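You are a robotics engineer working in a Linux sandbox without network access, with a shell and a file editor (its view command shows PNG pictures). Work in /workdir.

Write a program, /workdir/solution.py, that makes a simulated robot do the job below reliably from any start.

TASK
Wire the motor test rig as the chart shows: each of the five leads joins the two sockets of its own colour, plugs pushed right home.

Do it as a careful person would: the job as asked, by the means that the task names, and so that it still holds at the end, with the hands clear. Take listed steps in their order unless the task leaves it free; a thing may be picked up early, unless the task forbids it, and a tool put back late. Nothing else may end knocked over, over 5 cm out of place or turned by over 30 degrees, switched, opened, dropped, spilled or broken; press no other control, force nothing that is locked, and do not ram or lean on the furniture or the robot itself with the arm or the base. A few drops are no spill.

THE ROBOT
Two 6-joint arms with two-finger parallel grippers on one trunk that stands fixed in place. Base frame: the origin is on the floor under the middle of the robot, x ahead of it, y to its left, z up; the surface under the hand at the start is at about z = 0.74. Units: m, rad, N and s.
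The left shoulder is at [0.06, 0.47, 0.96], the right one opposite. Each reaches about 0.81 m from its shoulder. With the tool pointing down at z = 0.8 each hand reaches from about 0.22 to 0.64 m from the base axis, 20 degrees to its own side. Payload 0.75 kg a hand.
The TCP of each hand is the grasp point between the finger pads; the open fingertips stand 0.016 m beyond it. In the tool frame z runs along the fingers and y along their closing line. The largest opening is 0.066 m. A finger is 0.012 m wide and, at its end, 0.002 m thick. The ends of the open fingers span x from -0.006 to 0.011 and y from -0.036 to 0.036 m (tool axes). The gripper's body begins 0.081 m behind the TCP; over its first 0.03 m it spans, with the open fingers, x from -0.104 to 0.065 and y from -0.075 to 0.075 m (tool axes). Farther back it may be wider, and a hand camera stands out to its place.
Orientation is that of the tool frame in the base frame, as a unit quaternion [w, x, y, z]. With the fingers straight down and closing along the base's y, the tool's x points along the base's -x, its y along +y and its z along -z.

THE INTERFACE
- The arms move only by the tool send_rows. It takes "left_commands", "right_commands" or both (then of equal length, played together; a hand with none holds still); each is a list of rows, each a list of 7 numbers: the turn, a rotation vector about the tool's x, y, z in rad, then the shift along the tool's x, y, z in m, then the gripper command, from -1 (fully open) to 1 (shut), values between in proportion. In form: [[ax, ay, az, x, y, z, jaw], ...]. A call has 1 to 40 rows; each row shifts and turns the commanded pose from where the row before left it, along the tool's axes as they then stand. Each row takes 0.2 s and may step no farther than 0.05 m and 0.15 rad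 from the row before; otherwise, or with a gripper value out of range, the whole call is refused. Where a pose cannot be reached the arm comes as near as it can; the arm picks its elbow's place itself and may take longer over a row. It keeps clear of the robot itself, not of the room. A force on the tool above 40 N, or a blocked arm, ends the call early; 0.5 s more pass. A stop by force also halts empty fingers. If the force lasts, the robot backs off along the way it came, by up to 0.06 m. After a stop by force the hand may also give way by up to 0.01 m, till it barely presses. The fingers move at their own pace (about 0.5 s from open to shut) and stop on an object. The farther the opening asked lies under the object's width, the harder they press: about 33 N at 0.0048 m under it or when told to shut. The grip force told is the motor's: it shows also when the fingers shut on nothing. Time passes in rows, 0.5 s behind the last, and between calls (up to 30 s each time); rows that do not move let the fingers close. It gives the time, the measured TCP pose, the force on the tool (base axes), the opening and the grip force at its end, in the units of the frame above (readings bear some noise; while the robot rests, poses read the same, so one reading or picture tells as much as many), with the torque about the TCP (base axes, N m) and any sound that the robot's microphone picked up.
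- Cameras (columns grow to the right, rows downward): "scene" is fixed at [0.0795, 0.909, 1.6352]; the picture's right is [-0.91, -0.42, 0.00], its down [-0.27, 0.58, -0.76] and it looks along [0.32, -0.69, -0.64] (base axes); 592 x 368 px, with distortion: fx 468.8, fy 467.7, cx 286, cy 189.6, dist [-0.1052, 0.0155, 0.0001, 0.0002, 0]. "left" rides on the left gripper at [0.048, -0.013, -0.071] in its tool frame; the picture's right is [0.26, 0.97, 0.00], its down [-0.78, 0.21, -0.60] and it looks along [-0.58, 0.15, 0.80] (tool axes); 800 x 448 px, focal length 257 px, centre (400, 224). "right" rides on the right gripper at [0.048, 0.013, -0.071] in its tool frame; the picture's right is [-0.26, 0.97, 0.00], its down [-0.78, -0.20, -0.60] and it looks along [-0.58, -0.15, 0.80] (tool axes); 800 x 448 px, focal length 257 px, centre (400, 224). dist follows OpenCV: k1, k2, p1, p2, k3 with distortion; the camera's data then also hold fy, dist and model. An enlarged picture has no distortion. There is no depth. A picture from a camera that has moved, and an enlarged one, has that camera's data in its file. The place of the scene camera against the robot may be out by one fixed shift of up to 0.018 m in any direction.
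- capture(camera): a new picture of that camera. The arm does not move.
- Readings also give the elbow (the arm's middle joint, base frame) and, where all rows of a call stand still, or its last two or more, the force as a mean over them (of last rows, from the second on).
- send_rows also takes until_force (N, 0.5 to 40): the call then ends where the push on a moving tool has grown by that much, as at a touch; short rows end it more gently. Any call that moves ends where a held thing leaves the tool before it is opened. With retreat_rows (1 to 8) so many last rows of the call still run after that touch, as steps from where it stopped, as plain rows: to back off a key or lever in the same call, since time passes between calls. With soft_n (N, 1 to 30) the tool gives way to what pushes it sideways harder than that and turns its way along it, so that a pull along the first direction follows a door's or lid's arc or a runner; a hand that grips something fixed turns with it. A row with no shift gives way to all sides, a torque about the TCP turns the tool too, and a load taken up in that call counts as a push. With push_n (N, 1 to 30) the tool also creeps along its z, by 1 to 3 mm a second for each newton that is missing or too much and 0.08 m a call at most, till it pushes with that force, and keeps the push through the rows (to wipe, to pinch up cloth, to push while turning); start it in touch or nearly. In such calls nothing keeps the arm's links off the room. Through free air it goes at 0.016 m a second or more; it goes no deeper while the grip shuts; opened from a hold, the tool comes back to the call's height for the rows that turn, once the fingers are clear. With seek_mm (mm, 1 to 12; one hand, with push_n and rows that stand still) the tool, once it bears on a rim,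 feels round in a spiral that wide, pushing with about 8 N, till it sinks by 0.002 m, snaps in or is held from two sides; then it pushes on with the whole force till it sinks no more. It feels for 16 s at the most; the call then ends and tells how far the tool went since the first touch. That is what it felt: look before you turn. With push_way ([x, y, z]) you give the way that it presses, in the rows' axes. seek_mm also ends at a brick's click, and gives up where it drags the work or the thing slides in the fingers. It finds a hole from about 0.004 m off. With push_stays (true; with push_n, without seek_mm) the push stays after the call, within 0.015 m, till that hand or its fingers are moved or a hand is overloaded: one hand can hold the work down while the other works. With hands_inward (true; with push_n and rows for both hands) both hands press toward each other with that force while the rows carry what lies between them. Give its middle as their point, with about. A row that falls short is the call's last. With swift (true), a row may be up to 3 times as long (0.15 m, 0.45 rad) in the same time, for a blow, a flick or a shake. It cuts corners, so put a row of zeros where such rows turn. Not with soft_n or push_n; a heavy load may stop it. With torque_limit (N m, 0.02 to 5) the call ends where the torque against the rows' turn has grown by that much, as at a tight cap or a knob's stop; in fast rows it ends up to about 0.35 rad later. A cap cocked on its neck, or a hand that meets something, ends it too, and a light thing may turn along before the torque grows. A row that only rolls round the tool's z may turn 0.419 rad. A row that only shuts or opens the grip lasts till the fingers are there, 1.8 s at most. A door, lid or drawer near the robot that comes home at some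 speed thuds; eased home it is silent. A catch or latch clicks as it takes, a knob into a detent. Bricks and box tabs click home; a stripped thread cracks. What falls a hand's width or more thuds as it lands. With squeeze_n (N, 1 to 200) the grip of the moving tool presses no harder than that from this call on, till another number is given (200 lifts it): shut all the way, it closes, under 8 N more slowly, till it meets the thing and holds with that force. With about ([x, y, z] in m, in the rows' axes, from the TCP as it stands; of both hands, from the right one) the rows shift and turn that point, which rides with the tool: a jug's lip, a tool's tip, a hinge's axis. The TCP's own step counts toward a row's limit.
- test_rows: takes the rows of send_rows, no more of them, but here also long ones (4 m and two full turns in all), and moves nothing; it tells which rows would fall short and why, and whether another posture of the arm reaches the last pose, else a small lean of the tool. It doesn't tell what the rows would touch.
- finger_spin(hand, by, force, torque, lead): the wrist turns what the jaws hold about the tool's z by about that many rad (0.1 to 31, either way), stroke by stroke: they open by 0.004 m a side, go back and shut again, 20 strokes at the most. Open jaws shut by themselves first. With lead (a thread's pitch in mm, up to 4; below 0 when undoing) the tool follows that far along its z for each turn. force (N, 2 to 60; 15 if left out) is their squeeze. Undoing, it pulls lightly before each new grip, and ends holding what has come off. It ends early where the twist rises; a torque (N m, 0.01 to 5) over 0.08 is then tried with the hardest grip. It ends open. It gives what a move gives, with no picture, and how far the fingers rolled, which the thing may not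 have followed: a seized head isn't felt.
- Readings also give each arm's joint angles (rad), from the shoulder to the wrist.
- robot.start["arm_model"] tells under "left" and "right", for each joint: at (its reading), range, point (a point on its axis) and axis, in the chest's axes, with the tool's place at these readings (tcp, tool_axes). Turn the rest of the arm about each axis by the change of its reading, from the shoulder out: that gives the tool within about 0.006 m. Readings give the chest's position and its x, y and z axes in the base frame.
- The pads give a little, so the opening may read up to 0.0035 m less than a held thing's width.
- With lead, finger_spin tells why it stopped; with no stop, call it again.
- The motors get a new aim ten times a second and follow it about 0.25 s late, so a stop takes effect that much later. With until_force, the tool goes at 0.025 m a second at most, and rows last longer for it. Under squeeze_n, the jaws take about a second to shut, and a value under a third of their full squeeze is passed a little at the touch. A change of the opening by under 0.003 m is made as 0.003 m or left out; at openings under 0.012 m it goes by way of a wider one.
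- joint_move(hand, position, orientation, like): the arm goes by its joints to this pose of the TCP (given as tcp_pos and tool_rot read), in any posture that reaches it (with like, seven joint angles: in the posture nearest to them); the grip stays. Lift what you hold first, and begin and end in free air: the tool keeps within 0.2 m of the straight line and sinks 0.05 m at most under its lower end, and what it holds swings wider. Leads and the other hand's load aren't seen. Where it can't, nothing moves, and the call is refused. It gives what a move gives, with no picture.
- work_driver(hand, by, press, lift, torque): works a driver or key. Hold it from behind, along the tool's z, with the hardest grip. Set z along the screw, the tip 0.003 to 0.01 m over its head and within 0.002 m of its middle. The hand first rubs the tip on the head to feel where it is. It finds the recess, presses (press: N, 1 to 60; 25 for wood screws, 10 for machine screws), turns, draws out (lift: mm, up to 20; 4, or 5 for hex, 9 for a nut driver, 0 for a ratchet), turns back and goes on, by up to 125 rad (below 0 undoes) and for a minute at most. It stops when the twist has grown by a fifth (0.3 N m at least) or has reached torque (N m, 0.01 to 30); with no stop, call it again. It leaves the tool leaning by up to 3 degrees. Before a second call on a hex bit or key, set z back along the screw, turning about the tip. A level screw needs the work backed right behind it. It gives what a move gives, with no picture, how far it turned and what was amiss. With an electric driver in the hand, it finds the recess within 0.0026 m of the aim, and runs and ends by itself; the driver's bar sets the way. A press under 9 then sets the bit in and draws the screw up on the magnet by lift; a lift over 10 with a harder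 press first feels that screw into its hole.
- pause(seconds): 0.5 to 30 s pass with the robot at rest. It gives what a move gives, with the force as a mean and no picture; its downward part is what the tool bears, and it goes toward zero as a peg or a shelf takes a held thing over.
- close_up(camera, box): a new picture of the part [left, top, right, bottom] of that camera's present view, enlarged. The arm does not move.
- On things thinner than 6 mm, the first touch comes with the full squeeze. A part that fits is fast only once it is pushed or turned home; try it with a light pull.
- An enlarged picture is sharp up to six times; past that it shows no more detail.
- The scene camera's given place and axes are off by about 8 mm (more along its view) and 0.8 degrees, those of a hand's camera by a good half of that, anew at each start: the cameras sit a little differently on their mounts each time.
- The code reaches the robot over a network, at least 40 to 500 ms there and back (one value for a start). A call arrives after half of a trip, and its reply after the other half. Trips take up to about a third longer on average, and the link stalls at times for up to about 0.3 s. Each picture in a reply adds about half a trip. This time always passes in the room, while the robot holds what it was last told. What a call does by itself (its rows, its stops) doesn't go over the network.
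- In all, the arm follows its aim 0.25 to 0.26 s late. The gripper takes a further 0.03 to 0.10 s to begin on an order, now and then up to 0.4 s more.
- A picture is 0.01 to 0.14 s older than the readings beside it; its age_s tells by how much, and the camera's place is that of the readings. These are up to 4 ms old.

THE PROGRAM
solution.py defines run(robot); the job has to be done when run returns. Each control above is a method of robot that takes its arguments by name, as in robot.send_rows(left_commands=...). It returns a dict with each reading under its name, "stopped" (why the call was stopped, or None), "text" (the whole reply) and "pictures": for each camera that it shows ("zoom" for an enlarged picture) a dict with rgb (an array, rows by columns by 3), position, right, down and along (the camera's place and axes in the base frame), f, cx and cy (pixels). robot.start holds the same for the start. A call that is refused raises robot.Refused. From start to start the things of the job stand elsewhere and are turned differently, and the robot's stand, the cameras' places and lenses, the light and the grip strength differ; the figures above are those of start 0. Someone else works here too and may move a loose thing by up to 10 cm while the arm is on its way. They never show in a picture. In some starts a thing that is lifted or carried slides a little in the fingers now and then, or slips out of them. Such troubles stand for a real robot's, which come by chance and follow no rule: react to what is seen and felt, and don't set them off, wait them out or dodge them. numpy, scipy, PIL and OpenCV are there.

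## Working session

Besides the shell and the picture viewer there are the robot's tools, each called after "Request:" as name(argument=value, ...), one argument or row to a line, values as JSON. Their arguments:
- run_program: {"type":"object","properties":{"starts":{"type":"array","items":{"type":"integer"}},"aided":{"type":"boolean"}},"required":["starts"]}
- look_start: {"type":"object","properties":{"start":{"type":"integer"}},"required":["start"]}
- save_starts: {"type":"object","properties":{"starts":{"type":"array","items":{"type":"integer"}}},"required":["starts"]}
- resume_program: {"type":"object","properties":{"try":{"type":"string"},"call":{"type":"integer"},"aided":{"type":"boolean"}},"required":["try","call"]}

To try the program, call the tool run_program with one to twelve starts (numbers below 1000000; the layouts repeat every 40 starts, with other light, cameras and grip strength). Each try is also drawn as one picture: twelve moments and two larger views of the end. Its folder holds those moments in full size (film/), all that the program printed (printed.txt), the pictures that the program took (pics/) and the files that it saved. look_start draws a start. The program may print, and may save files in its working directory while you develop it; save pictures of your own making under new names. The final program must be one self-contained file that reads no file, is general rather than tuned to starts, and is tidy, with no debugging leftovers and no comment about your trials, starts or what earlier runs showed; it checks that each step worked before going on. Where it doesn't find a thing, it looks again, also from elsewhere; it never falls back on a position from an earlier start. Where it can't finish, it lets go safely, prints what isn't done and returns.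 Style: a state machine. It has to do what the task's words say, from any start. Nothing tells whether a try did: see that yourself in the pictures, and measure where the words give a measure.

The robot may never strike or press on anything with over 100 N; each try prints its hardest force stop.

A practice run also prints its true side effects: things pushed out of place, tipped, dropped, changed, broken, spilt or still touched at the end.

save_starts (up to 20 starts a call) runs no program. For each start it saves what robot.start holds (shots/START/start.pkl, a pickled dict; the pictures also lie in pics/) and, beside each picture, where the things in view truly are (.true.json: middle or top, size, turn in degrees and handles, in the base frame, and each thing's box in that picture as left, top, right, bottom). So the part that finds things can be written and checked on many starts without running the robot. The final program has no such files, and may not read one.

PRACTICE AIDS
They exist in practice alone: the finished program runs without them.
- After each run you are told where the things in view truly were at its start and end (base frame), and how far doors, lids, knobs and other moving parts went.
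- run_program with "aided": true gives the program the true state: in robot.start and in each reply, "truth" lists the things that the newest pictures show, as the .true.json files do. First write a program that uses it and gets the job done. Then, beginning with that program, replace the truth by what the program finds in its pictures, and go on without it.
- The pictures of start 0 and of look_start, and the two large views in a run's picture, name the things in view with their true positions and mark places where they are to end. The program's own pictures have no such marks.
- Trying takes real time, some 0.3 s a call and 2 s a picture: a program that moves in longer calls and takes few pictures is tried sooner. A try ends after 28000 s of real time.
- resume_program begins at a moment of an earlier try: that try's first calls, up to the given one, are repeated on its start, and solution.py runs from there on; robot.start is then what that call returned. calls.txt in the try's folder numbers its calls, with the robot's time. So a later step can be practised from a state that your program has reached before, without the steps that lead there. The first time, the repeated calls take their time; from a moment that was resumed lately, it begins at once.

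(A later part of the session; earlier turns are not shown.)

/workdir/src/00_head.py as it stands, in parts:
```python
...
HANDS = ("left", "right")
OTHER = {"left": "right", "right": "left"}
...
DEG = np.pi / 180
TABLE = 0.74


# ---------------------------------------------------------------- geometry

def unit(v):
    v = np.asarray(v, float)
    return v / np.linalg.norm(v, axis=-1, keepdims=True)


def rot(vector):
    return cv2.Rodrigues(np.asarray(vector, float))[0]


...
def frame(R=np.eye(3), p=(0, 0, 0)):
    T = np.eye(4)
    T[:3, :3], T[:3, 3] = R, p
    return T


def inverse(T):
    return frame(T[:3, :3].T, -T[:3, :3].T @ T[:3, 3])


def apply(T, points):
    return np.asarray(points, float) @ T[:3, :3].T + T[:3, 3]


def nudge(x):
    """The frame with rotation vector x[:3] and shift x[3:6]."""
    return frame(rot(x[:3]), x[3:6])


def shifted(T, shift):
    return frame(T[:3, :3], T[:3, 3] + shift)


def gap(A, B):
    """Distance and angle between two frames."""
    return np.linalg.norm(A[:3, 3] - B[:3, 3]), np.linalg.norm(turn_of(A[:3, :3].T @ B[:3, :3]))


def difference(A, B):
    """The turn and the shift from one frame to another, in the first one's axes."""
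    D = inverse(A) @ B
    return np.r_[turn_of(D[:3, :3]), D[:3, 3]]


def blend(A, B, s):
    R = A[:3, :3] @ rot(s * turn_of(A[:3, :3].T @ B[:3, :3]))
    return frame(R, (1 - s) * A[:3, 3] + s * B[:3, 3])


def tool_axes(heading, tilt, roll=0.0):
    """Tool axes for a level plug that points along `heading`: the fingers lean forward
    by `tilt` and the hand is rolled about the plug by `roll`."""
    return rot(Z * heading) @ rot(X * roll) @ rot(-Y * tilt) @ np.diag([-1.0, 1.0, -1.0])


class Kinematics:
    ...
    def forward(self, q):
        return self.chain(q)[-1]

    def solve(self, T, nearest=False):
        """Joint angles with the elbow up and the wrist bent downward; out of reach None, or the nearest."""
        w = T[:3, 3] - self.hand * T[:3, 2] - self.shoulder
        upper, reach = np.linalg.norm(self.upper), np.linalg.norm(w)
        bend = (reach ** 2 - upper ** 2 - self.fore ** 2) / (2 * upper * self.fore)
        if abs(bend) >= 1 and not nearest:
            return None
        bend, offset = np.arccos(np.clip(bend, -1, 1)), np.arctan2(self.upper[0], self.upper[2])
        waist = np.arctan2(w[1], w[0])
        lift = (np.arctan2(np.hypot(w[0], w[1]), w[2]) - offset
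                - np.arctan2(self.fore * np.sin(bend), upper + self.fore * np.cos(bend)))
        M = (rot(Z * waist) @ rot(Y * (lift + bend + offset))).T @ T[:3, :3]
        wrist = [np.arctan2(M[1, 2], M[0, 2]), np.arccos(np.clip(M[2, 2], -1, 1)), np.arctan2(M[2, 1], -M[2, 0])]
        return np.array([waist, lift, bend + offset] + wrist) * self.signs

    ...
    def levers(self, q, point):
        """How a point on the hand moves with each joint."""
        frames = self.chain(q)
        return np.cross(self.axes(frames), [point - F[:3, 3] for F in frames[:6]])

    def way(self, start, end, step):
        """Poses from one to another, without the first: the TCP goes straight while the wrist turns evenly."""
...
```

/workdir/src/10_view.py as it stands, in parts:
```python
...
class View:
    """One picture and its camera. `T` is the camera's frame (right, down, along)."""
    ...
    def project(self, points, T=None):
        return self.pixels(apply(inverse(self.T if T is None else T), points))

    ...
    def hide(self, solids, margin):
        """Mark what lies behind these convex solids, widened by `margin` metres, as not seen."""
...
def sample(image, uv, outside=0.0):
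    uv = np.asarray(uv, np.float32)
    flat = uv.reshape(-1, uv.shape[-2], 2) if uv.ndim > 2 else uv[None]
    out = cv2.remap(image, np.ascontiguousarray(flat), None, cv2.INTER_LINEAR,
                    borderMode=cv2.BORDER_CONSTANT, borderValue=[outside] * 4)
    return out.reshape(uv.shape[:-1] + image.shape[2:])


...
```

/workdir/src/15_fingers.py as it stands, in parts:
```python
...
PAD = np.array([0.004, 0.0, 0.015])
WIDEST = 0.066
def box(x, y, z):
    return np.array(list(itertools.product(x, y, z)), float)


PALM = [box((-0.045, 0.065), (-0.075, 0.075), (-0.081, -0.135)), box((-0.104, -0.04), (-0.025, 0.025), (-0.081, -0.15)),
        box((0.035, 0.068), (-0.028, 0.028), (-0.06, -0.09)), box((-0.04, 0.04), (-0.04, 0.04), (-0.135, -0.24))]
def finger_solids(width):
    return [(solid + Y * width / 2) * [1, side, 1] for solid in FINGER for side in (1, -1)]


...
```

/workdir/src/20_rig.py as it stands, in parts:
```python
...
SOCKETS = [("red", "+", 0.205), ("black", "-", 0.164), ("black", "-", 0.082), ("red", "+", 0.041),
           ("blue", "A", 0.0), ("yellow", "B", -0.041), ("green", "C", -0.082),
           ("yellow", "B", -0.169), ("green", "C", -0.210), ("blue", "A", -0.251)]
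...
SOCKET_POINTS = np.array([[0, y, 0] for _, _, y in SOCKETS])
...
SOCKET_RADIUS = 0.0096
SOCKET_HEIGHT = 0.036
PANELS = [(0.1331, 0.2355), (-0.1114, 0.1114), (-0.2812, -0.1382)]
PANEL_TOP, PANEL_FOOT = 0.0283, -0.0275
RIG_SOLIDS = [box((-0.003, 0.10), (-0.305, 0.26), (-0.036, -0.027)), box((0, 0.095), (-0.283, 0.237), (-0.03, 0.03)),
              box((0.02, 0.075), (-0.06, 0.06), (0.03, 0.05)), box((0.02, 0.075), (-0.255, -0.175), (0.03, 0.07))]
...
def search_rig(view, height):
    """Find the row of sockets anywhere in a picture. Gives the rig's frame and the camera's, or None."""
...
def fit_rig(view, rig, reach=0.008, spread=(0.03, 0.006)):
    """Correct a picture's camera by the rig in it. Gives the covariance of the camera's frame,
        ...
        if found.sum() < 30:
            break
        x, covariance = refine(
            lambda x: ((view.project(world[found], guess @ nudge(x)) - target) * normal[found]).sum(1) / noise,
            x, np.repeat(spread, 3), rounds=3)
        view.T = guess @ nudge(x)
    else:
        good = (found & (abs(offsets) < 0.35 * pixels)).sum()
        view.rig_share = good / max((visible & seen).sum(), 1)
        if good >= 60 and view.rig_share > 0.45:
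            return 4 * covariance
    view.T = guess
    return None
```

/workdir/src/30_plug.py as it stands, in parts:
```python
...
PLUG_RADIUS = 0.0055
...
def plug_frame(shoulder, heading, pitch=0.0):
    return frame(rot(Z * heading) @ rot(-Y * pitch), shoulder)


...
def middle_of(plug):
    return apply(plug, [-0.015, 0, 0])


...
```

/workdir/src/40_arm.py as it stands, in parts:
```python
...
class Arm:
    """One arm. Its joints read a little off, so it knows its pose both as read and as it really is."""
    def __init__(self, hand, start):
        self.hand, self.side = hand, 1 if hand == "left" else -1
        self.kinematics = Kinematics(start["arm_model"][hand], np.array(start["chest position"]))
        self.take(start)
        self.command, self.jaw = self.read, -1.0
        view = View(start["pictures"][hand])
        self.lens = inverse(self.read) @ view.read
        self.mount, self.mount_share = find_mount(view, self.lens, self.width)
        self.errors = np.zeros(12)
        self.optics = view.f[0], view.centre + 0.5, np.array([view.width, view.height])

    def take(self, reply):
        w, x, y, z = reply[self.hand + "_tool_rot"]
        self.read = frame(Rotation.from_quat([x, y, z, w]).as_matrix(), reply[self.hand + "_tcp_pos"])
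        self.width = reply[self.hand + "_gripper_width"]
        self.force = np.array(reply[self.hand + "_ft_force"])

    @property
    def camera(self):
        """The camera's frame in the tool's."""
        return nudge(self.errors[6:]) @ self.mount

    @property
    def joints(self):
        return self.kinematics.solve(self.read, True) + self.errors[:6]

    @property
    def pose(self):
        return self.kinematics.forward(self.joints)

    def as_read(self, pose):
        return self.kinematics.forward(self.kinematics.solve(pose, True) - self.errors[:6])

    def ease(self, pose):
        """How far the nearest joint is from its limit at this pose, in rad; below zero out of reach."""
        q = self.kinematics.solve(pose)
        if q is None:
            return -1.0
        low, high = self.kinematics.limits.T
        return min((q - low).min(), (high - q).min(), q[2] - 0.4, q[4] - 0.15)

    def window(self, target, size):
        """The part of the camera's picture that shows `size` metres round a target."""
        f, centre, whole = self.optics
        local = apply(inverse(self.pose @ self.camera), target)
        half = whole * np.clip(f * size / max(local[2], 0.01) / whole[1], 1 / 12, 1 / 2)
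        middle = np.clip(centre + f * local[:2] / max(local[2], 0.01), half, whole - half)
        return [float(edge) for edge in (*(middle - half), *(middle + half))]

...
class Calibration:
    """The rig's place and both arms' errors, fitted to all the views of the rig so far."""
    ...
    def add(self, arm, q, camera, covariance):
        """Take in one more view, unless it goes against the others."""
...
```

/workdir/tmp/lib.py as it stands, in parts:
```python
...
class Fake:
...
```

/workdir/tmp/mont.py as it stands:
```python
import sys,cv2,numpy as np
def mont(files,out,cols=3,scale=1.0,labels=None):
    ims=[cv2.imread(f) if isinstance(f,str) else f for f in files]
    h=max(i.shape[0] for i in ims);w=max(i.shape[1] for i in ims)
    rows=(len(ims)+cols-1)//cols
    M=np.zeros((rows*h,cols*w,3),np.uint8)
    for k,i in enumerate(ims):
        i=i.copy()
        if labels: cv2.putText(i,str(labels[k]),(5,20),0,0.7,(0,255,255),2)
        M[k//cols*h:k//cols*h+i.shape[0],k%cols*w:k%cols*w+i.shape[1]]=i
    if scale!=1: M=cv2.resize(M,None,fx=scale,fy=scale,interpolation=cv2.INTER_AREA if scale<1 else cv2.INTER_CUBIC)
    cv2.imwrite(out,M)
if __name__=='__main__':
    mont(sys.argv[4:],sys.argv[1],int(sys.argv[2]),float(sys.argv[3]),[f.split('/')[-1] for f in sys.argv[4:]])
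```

View /workdir/tmp/o.png

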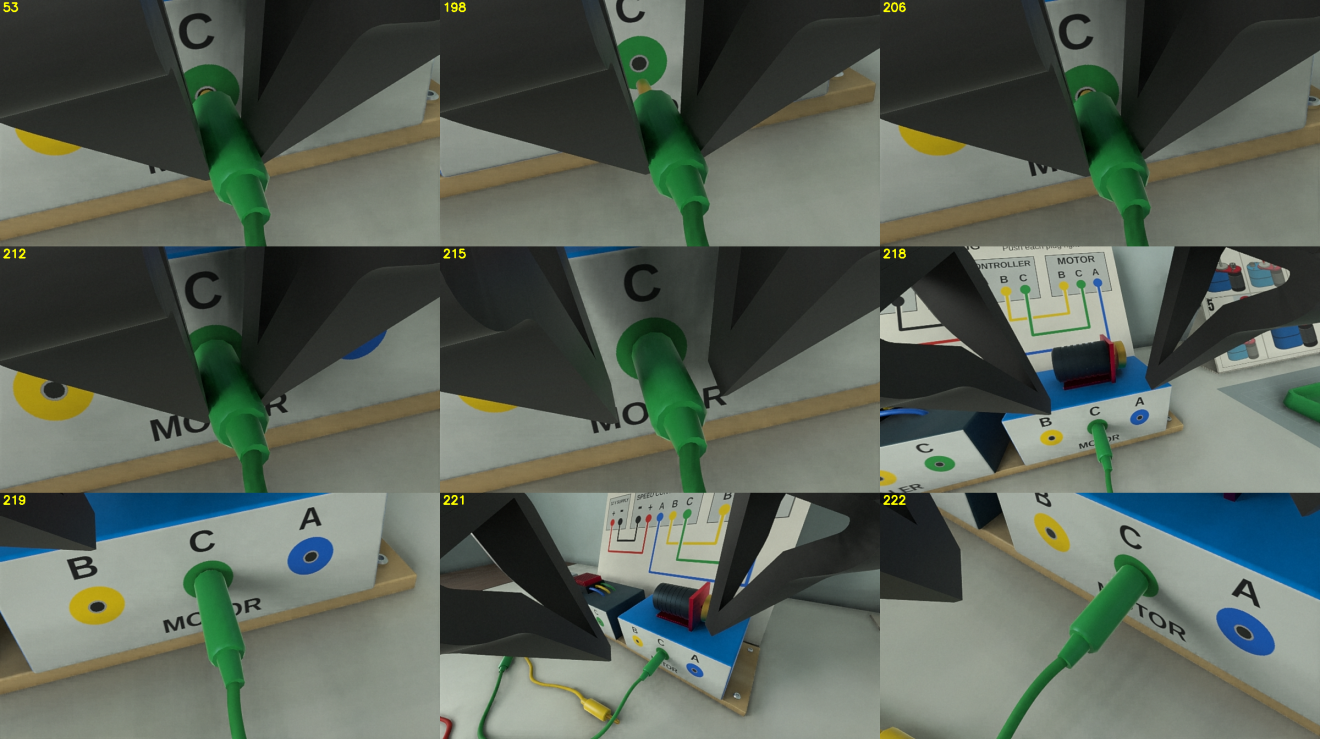

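```bash
cd /workdir && python3 - <<'E'
s=open('src/00_head.py').read()
s=s.replace('''        bend, offset = np.arccos(np.clip(bend, -1, 1)), np.arctan2(self.upper[0], self.upper[2])''','''        bend, offset = np.arccos(np.clip(bend, -1, 0.98)), np.arctan2(self.upper[0], self.upper[2])''')
s=s.replace('''        if abs(bend) >= 1 and not nearest:''','''        if abs(bend) >= 0.98 and not nearest:''')
s=s.replace('''TABLE = 0.74

''','''TABLE = 0.74


class Trouble(Exception):
    """A step didn't go as planned."""

''')
s=s.replace('''def gap(A, B):''','''def raised(T, height):
    return shifted(T, max(0.0, height - T[2, 3]) * Z)


def gap(A, B):''')
open('src/00_head.py','w').write(s)
s=open('src/20_rig.py').read()
s=s.replace('SOCKET_HEIGHT = 0.036','SOCKET_HEIGHT = 0.038').replace('(-0.305, 0.26), (-0.036, -0.027)','(-0.305, 0.26), (-0.038, -0.027)')
open('src/20_rig.py','w').write(s)
s=open('src/40_arm.py').read()
s=s.replace('''        self.command, self.jaw = self.read, -1.0
''','''        self.command, self.lag, self.opening = self.read, np.zeros(6), WIDEST
''')
s=s.replace('''        low, high = self.kinematics.limits.T
        return min((q - low).min(), (high - q).min(), q[2] - 0.4, q[4] - 0.15)
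''','''        low, high = self.kinematics.limits.T
        x, y, _ = pose[:3, 3] - self.kinematics.hand * pose[:3, 2]
        off_trunk = max(x - 0.15, y * self.side - 0.22) / 0.15
        return min((q - low).min(), (high - q).min(), q[2] - 0.4, q[4] - 0.15, off_trunk)
''')
s=s.replace('''    def as_read(self, pose):''','''    @property
    def trailing(self):
        """How far the joints now lie behind their command, through friction and sag."""
        return self.kinematics.solve(self.command, True) - self.kinematics.solve(self.read, True)

    def as_read(self, pose):''')
open('src/40_arm.py','w').write(s)
E
cat > src/50_station.py <<'E'


# ---------------------------------------------------------------- moving and looking

STIFFNESS = np.array([85, 260, 250, 45, 80, 15])
TRAVEL_HEIGHT = TABLE + 0.16


def aimed(arm, target, heading, tilt, distance, pixel):
    """The pose that shows `target` at a distance in the direction `pixel` (right, down; per unit along)."""
    R = tool_axes(heading, tilt)
    return frame(R, target - R @ apply(arm.camera, distance * unit([*pixel, 1])))


def park_pose(arm):
    return frame(tool_axes(0, 0), [0.28, 0.42 * arm.side, 1.0])


class Station:
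    """The robot with its two arms and their cameras. One arm works while the other is parked."""

    def __init__(self, robot):
        self.robot = robot
        self.arms = {hand: Arm(hand, robot.start) for hand in HANDS}
        self.calibration = None
        self.heard = ""

    @property
    def rig(self):
        return self.calibration.rig

    @property
    def table(self):
        return self.rig[2, 3] - SOCKET_HEIGHT

    def socket(self, k):
        return self.rig @ frame(p=SOCKET_POINTS[k])

    def take(self, arm, reply):
        for each in self.arms.values():
            each.take(reply)
        self.heard = str(reply.get("heard", ""))
        if reply["stopped"] or "out of reach" in reply["text"]:
            arm.command = arm.read
            raise Trouble(reply["stopped"] or "the arm fell short")

    def steer(self, arm, commands, rest):
        """Lead the commanded pose through these poses, and rest for so many rows."""
        rows, jaw = [], 1 - 2 * arm.opening / WIDEST
        for command in commands:
            n = int(np.ceil(max(*np.divide(gap(arm.command, command), (0.048, 0.145)), 1)))
            steps = [blend(arm.command, command, k / n) for k in range(n + 1)]
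            rows += [difference(a, b) for a, b in zip(steps, steps[1:])]
            arm.command = command
        rows = [[*map(float, row), float(jaw)] for row in rows + [np.zeros(6)] * rest]
        for k in range(0, len(rows), 40):
            self.take(arm, self.robot.send_rows(**{arm.hand + "_commands": rows[k:k + 40]}))

    def grip(self, arm, opening):
        arm.opening = opening
        self.steer(arm, [], 4)

    def move(self, arm, *poses, step=0.035, rest=1):
        start, path = arm.kinematics.forward(arm.kinematics.solve(arm.command, True) + arm.errors[:6]), []
        for pose in poses:
            path += arm.kinematics.way(start, pose, step)
            start = pose
        self.steer(arm, [arm.as_read(pose) for pose in path], rest)
        arm.lag = arm.trailing
        distance, angle = gap(arm.read, arm.command)
        if distance > 0.045 or angle > 0.2:
            raise Trouble("the arm is held back")

    def track(self, arm, pose, learn=0.5, force=0 * X, at=0 * X, rest=1):
        """One short step that goes on the way the arm came. The command leads by the joints' lag,
        and by as much more as it takes to bear with `force` at the point `at`."""
        q = arm.kinematics.solve(pose, True)
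        lead = arm.lag + arm.kinematics.levers(q, at) @ force / STIFFNESS
        self.steer(arm, [arm.kinematics.forward(q - arm.errors[:6] + lead)], rest)
        arm.lag = arm.lag + learn * (arm.trailing - arm.lag)

    def travel(self, arm, goal):
        """Go over everything on the bench to a pose, with the other arm out of the way."""
        self.park(self.arms[OTHER[arm.hand]])
        self.move(arm, raised(arm.pose, TRAVEL_HEIGHT), raised(goal, TRAVEL_HEIGHT), goal, rest=3)

    def park(self, arm):
        if gap(arm.pose, park_pose(arm))[0] > 0.05:
            self.move(arm, raised(arm.pose, TRAVEL_HEIGHT), park_pose(arm), step=0.045)

    def reset(self, arm):
        """Bring an empty arm back to its parking place and posture, by its joints."""
        pose = park_pose(arm)
        x, y, z, w = map(float, Rotation.from_matrix(pose[:3, :3]).as_quat())
        like = np.insert(arm.kinematics.solve(pose), 2, 0).tolist()
        self.take(arm, self.robot.joint_move(hand=arm.hand, position=pose[:3, 3].tolist(),
                                             orientation=[w, x, y, z], like=like))
        arm.command = pose

    def look(self, arm, target=None, size=0.0):
        """A picture from a hand, whole or enlarged to show `size` metres round a target."""
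        if target is None:
            picture = self.robot.capture(camera=arm.hand)["pictures"][arm.hand]
        else:
            picture = self.robot.close_up(camera=arm.hand, box=arm.window(target, size))["pictures"]["zoom"]
        view = View(picture)
        view.joints = arm.kinematics.solve(view.read @ inverse(arm.lens), True)
        self.place(view, arm)
        return view

    def place(self, view, arm):
        tool = arm.kinematics.forward(view.joints + arm.errors[:6])
        view.T = tool @ arm.camera
        view.hide([apply(tool @ nudge(arm.errors[6:]), solid) for solid in finger_solids(arm.width)], 0.0007)

    def calibrate(self, view, arm):
        """Use the rig in a picture to correct its camera and the arms' errors. True if that went well."""
        if self.calibration is None:
            found = search_rig(view, TABLE + SOCKET_HEIGHT)
            if found is None:
                return False
            self.calibration = Calibration(self.arms, found[0])
        guess, distance = view.T, np.linalg.norm(view.T[:3, 3] - self.rig[:3, 3])
        doubt = np.diag(self.calibration.doubt(arm, view.joints))
        reach = 2.5 * np.sqrt(doubt[:2].sum() * distance ** 2 + doubt[3:5].sum())
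        if reach > 0.015:
            found = search_rig(view, self.rig[2, 3])
            if found:
                view.T, reach = self.rig @ inverse(found[0]) @ found[1], 0.004
        covariance = fit_rig(view, self.rig, min(reach, 0.02), (0.03, 0.01))
        if covariance is not None and self.calibration.add(arm, view.joints, view.T, covariance):
            return True
        view.T = guess
        if not self.calibration.sights:
            self.calibration = None
        return False

    def survey(self, arm):
        """Look at the rig from several sides till this arm knows its own errors. True if it does."""
        for y, heading, distance in ((0, 20, 0.36), (0.1, 10, 0.3), (-0.05, 35, 0.3), (0.15, 0, 0.38), (0.05, 25, 0.42)):
            target = np.array([0.5, y * arm.side, TABLE + SOCKET_HEIGHT])
            self.travel(arm, aimed(arm, target, -heading * arm.side * DEG, 35 * DEG, distance, (0.04, -0.5)))
            view = self.look(arm)
            if self.calibrate(view, arm):
                break
        else:
            return False
        poses, sockets, good = [], apply(self.rig, SOCKET_POINTS), 0
        for back, y, up, heading, tilt in itertools.product(
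                (0.1, 0.17, 0.24), (0, 0.12, 0.24), (0.06, 0.1), (-75, -40, 0, 40, 75), (20, 35)):
            pose = frame(tool_axes(heading * DEG, tilt * DEG), [self.rig[0, 3] - back, y * arm.side, self.rig[2, 3] + up])
            shown = (sample(view.free, view.project(sockets, pose @ arm.camera)) > 0).sum()
            if min(arm.ease(pose), arm.ease(raised(pose, TRAVEL_HEIGHT))) > 0.2 and shown >= 5:
                poses.append(pose)
        for _ in range(min(10, len(poses))):
            doubts = [np.linalg.slogdet(self.calibration.doubt(arm, arm.kinematics.solve(pose)))[1] for pose in poses]
            self.travel(arm, poses.pop(np.argmax(doubts)))
            good += self.calibrate(self.look(arm), arm)
            if good == 5:
                break
        return good >= 3
E
python3 - <<'E'
s=open('/workdir/src/20_rig.py').read()
s=s.replace('''        view.rig_share = good / max((visible & seen).sum(), 1)
        if good >= 60 and view.rig_share > 0.45:''','''        if good >= max(60, 0.65 * (visible & seen).sum()):''')
open('/workdir/src/20_rig.py','w').write(s)
E
cat > src/60_plan.py <<'E'


# ---------------------------------------------------------------- choosing how to take a plug

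NARROW = 0.018
HEEL = np.array([0.009, 0, 0.015])
BACKS = (0.019, 0.023, 0.016, 0.027)
HOVER = 0.07
RUN_UP = 0.06
CORD = 0.27
TILTS = np.array([25, 30, 20, 35, 15]) * DEG
ROLLS = np.array([0, 8, -8, 16, -16, 24, -24, 32, -32]) * DEG
NEVER = 1e3
HAND_POINTS = np.vstack([np.linspace(a, b, int(np.linalg.norm(b - a) / 0.016) + 2)
                         for solid in finger_solids(NARROW) + PALM for a, b in itertools.combinations(solid, 2)])
HAND_MARGINS = 0.001 + 0.06 * np.linalg.norm(HAND_POINTS - PAD, axis=1)


def rolled(roll):
    return frame(rot(X * roll))


def grip_on(tilt, roll, back=BACKS[0]):
    """The tool's frame in a lying plug's: the fingertips reach down to the bench, `back` behind the shoulder."""
    R = tool_axes(0, tilt)
    depth = (PLUG_RADIUS - (PLUG_RADIUS + 0.002) * abs(np.sin(roll))) / np.cos(roll)
    return rolled(roll) @ frame(R, np.array([-back, 0, -depth]) - R @ HEEL)


def seated_solid(k):
    """The room that a plug in socket `k` takes up, in the rig's frame."""
    return box((-0.045, 0), SOCKET_POINTS[k, 1] + np.array([-0.006, 0.006]), (-0.006, 0.006))


class Planner:
    """Rates the ways to hold a plug by the arm's reach and by the hand's room beside the rig."""

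    def __init__(self, station, seated):
        self.station, self.seated = station, seated

    def room(self, tool, socket=None):
        """How much more room the hand has than it needs, against the rig and the plugs in it."""
        solids = np.array(RIG_SOLIDS + [seated_solid(k) for k in self.seated if k != socket])
        points = apply(inverse(self.station.rig) @ tool, HAND_POINTS)
        near = points[:, 0] > -0.07
        outside = np.maximum(solids.min(1) * [1, 1, 0] - Z - points[near, None], points[near, None] - solids.max(1))
        distance = np.linalg.norm(np.maximum(outside, 0), axis=2) + np.minimum(outside.max(2), 0)
        above = (points[:, 2] + SOCKET_HEIGHT - HAND_MARGINS)[HAND_POINTS[:, 2] < -0.02]
        return min(np.min(distance.min(1) - HAND_MARGINS[near], initial=0.02), above.min())

    def strain(self, arm, tool, before, socket=None):
        """The cost of a pose that the hand comes to from `before`."""
        ease = min(arm.ease(tool), arm.ease(before))
        room = self.room(tool, socket) if ease > 0.08 else -1
        if room < -0.006:
            return NEVER
        return 8 * max(0, 0.4 - ease) + 150 * max(0, 0.003 - room) + 2000 * max(0, -room)

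    def best_roll(self, rate, weight):
        best = (NEVER, 0.0)
        for roll in ROLLS:
            if weight * roll ** 2 < best[0]:
                best = min(best, (weight * roll ** 2 + rate(roll), roll))
        return best

    def pick(self, arm, plug, tilt):
        """The cost and the roll for taking a lying plug."""
        def rate(roll):
            tool = plug @ grip_on(tilt, roll)
            return self.strain(arm, tool, shifted(tool, HOVER * Z))
        return self.best_roll(rate, 15)

    def seat(self, arm, k, held):
        """The cost and the roll for putting a plug, held at `held` in the tool's frame, into socket `k`."""
        def rate(roll):
            tool = self.station.socket(k) @ rolled(roll) @ inverse(held)
            return self.strain(arm, tool, shifted(tool, [-RUN_UP, 0, 0.045]), k)
        return self.best_roll(rate, 4)

    def seat_costs(self, k):
        return np.array([[self.seat(arm, k, inverse(grip_on(tilt, 0)))[0] + 10 * (tilt - TILTS[0]) ** 2
                          for tilt in TILTS] for arm in self.station.arms.values()])

    def pick_costs(self, plug):
        return np.array([[self.pick(arm, plug, tilt)[0] for tilt in TILTS] for arm in self.station.arms.values()])

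    def hold(self, costs):
        """The cheapest of a table of costs: (cost, arm, tilt)."""
        hand, tilt = np.unravel_index(costs.argmin(), costs.shape)
        return costs.min(), self.station.arms[HANDS[hand]], TILTS[tilt]

    def resting_place(self, arm, k, others):
        """Where this arm can lay down its plug so that it can be taken on to socket `k`: the plug's frame."""
        seat_costs, best = self.seat_costs(k), (NEVER, None)
        mates = [self.station.socket(m)[:3, 3] for m in self.seated if SOCKETS[m][0] == SOCKETS[k][0]]
        for back, y, heading in itertools.product((0.1, 0.14, 0.18), np.arange(-0.28, 0.29, 0.04), (-45, 0, 45)):
            plug = plug_frame([self.station.rig[0, 3] - back, y, self.station.table + PLUG_RADIUS], heading * DEG)
            tool, middle = plug @ grip_on(TILTS[0], 0), middle_of(plug)
            cost = 5 * np.linalg.norm(tool[:3, 3] - arm.pose[:3, 3]) + 0.5 * gap(tool, arm.pose)[1]
            cost += sum(100 * max(0, 0.06 - np.linalg.norm(middle_of(other) - middle)) for other in others)
            cost += sum(100 * max(0, np.linalg.norm(mate - 0.04 * X - middle) - CORD + 0.03) for mate in mates)
            if cost + seat_costs.min() < best[0]:
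                cost += self.strain(arm, tool, shifted(tool, HOVER * Z))
            if cost + seat_costs.min() < best[0]:
                cost += (self.pick_costs(plug) + seat_costs).min()
                best = min(best, (cost, plug), key=lambda choice: choice[0])
        return best[1]
E
cat > tmp/p1.py <<'E'
exec(open('tmp/lib.py').read())
import json
D=pickle.load(open('runs/010_start0/log.pkl','rb')); st=Station(Fake(D['start'])); print(len(HAND_POINTS))
for x in(0.44,0.5,0.55,0.57):
  for y in(-0.1,0.0,0.05,0.15):
    st.calibration=Calibration(st.arms,frame(p=[x,y,0.778])); pl=Planner(st,set()); t=time.time(); out=[]
    for k in range(10):
        pl.seated=set(range(10))-{k}; c=pl.seat_costs(k); cost,a,tilt=pl.hold(c); r=pl.seat(a,k,inverse(grip_on(tilt,0)))[1]
        out.append('%s%d/%+03d %.1f%s'%(a.hand[0],round(tilt/DEG),round(r/DEG),cost,'*' if c.min(1).max()<5 else ' '))
    print(x,y,' '.join(out),round(time.time()-t,1))
st.calibration=Calibration(st.arms,frame(p=[0.5,0,0.778])); pl=Planner(st,set())
for y in(0.1,-0.2):
  for d in(0.008,0.012,0.016,0.02,0.03,0.04,0.06,0.08):
    P=plug_frame([0.5-d,y,0.7455],np.sign(y)*90*DEG); cost,a,tilt=pl.hold(pl.pick_costs(P)); print(y,d,round(cost,1),a.hand,round(tilt/DEG),round(pl.pick(a,P,tilt)[1]/DEG),pl.pick_costs(P).min(0).round(1))
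E
python3 tmp/p1.py
```

```text
1446
0.44 -0.1 l25/+00 0.0* l25/+00 0.0* r25/+08 0.1* r25/+00 0.0* r25/+00 0.0* r25/+00 0.0  r20/+00 0.1  r20/-08 0.2  r25/-16 0.3  r20/-16 0.4  0.2
0.44 0.0 l25/+08 0.1  l25/+00 0.0  l25/+00 0.0* l25/+00 0.0* r30/+08 0.2* r25/+00 0.0* r25/+00 0.0* r25/+00 0.0  r25/-08 0.1  r25/-08 0.1  0.2
0.44 0.05 l25/+08 0.1  l25/+08 0.1  l25/+00 0.0  l25/+00 0.0* l25/+00 0.0* l25/-08 0.1* r25/+00 0.0* r25/+00 0.0* r25/+00 0.0  r25/-08 0.1  0.2
0.44 0.15 l20/+16 0.4  l25/+16 0.3  l25/+08 0.1  l20/+00 0.1  l25/+00 0.0  l25/+00 0.0* l25/+00 0.0* r25/+08 0.1* r25/+00 0.0* r25/+00 0.0* 0.2
0.5 -0.1 l25/+00 0.0  l25/-08 0.1* r25/+16 0.5* r25/+08 0.1* r25/+00 0.0  r25/+00 0.0  r25/+00 0.0  r25/-08 0.1  r20/-08 0.2  r25/-16 0.3  0.2
0.5 0.0 l20/+00 0.1  l25/+00 0.0  l25/+00 0.0* l30/-08 0.2* r30/+16 0.8* r30/+08 0.2* r25/+00 0.0* r25/+00 0.0  r20/+00 0.1  r25/-08 0.1  0.2
0.5 0.05 l25/+08 0.1  l20/+00 0.1  l25/+00 0.0  l25/+00 0.0* l25/-08 0.1* l30/-16 0.6* r30/+08 0.4* r25/+00 0.0  r25/+00 0.0  r20/+00 0.1  0.2
0.5 0.15 l25/+16 0.3  l20/+08 0.2  l20/+00 0.1  l25/+00 0.0  l25/+00 0.0  l25/+00 0.0  l30/+00 0.1* r25/+16 0.5* r25/+08 0.1* r25/+00 0.0  0.2
0.55 -0.1 l25/-08 0.1  l25/-16 0.5* r30/+16 1.3* r25/+16 0.6* r25/+08 0.1  r25/+00 0.0  r25/+00 0.0  r20/+00 0.1  r20/-08 0.2  r20/-08 0.2  0.2
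0.55 0.0 l25/+00 0.0  l25/+00 0.0  l30/-08 0.3  l30/-16 0.9* r30/+16 1.8* r30/+16 0.9* r30/+08 0.3  r25/+00 0.0  r25/+00 0.0  r20/+00 0.1  0.2
0.55 0.05 l20/+00 0.1  l25/+00 0.0  l25/+00 0.0  l30/-08 0.2  l30/-16 0.8* l30/-16 1.6* r30/+16 1.0* r30/+00 0.1  r25/+00 0.0  r25/+00 0.0  0.2
0.55 0.15 l20/+08 0.2  l20/+08 0.2  l20/+00 0.1  l25/+00 0.0  l25/+00 0.0  l25/-08 0.1  l25/-16 0.5* r30/+16 1.3* r25/+16 0.6* r25/+08 0.1  0.2
0.57 -0.1 l30/-08 0.2  l30/-16 0.8* r30/+16 1.8* r30/+16 0.9  r30/+08 0.3  r30/+00 0.1  r25/+00 0.0  r20/+00 0.1  r20/+00 0.1  r20/-08 0.2  0.2
0.57 0.0 l25/+00 0.0  l25/+00 0.0  l25/-16 0.6  l30/-16 1.3* r30/+16 2.3* r30/+16 1.3* r25/+16 0.6  r25/+00 0.0  r25/+00 0.0  r20/+00 0.1  0.2
0.57 0.05 l20/+00 0.1  l25/+00 0.0  l25/-08 0.1  l30/-08 0.5  l30/-16 1.1  l30/-16 2.0* r30/+16 1.5* r25/+08 0.1  r25/+00 0.0  r25/+00 0.0  0.2
0.57 0.15 l20/+08 0.2  l20/+00 0.1  l25/+00 0.0  l25/+00 0.0  l25/+00 0.0  l30/-08 0.2  l25/-16 0.9  r30/+16 1.8* r30/+16 0.9  r30/+08 0.3  0.2
0.1 0.008 15.9 left 20 -32 [  16.2 1000.    15.9 1000.    16.1]
0.1 0.012 13.7 left 20 -32 [  13.8 1000.    13.7 1000.    13.9]
0.1 0.016 7.3 right 25 -32 [   7.3 1000.     7.3 1000.     7.5]
0.1 0.02 4.1 left 15 -24 [   6.9   15.5    4.9 1000.     4.1]
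0.1 0.03 3.1 left 15 -16 [   6.7    6.8    4.4 1000.     3.1]
0.1 0.04 2.6 left 15 -16 [ 4.8  4.5  4.2 16.   2.6]
0.1 0.06 1.8 left 15 -8 [3.3 4.1 2.4 4.9 1.8]
0.1 0.08 1.4 left 15 -8 [2.5 2.1 1.9 2.  1.4]
-0.2 0.008 1000.0 left 25 0 [1000. 1000. 1000. 1000. 1000.]
-0.2 0.012 17.0 right 15 24 [1000. 1000. 1000. 1000.   17.]
-0.2 0.016 8.5 right 15 24 [  13.5   16.4   10.8 1000.     8.5]
-0.2 0.02 4.4 right 15 24 [   5.    14.7    4.6 1000.     4.4]
-0.2 0.03 1.4 right 15 16 [   2.8    4.8    1.5 1000.     1.4]
-0.2 0.04 1.4 right 15 16 [ 1.8  4.7  1.7 16.1  1.4]
-0.2 0.06 0.3 right 20 8 [2.2 5.1 0.3 5.1 0.3]
-0.2 0.08 0.1 right 15 0 [0.3 0.8 0.3 1.3 0.1]
```

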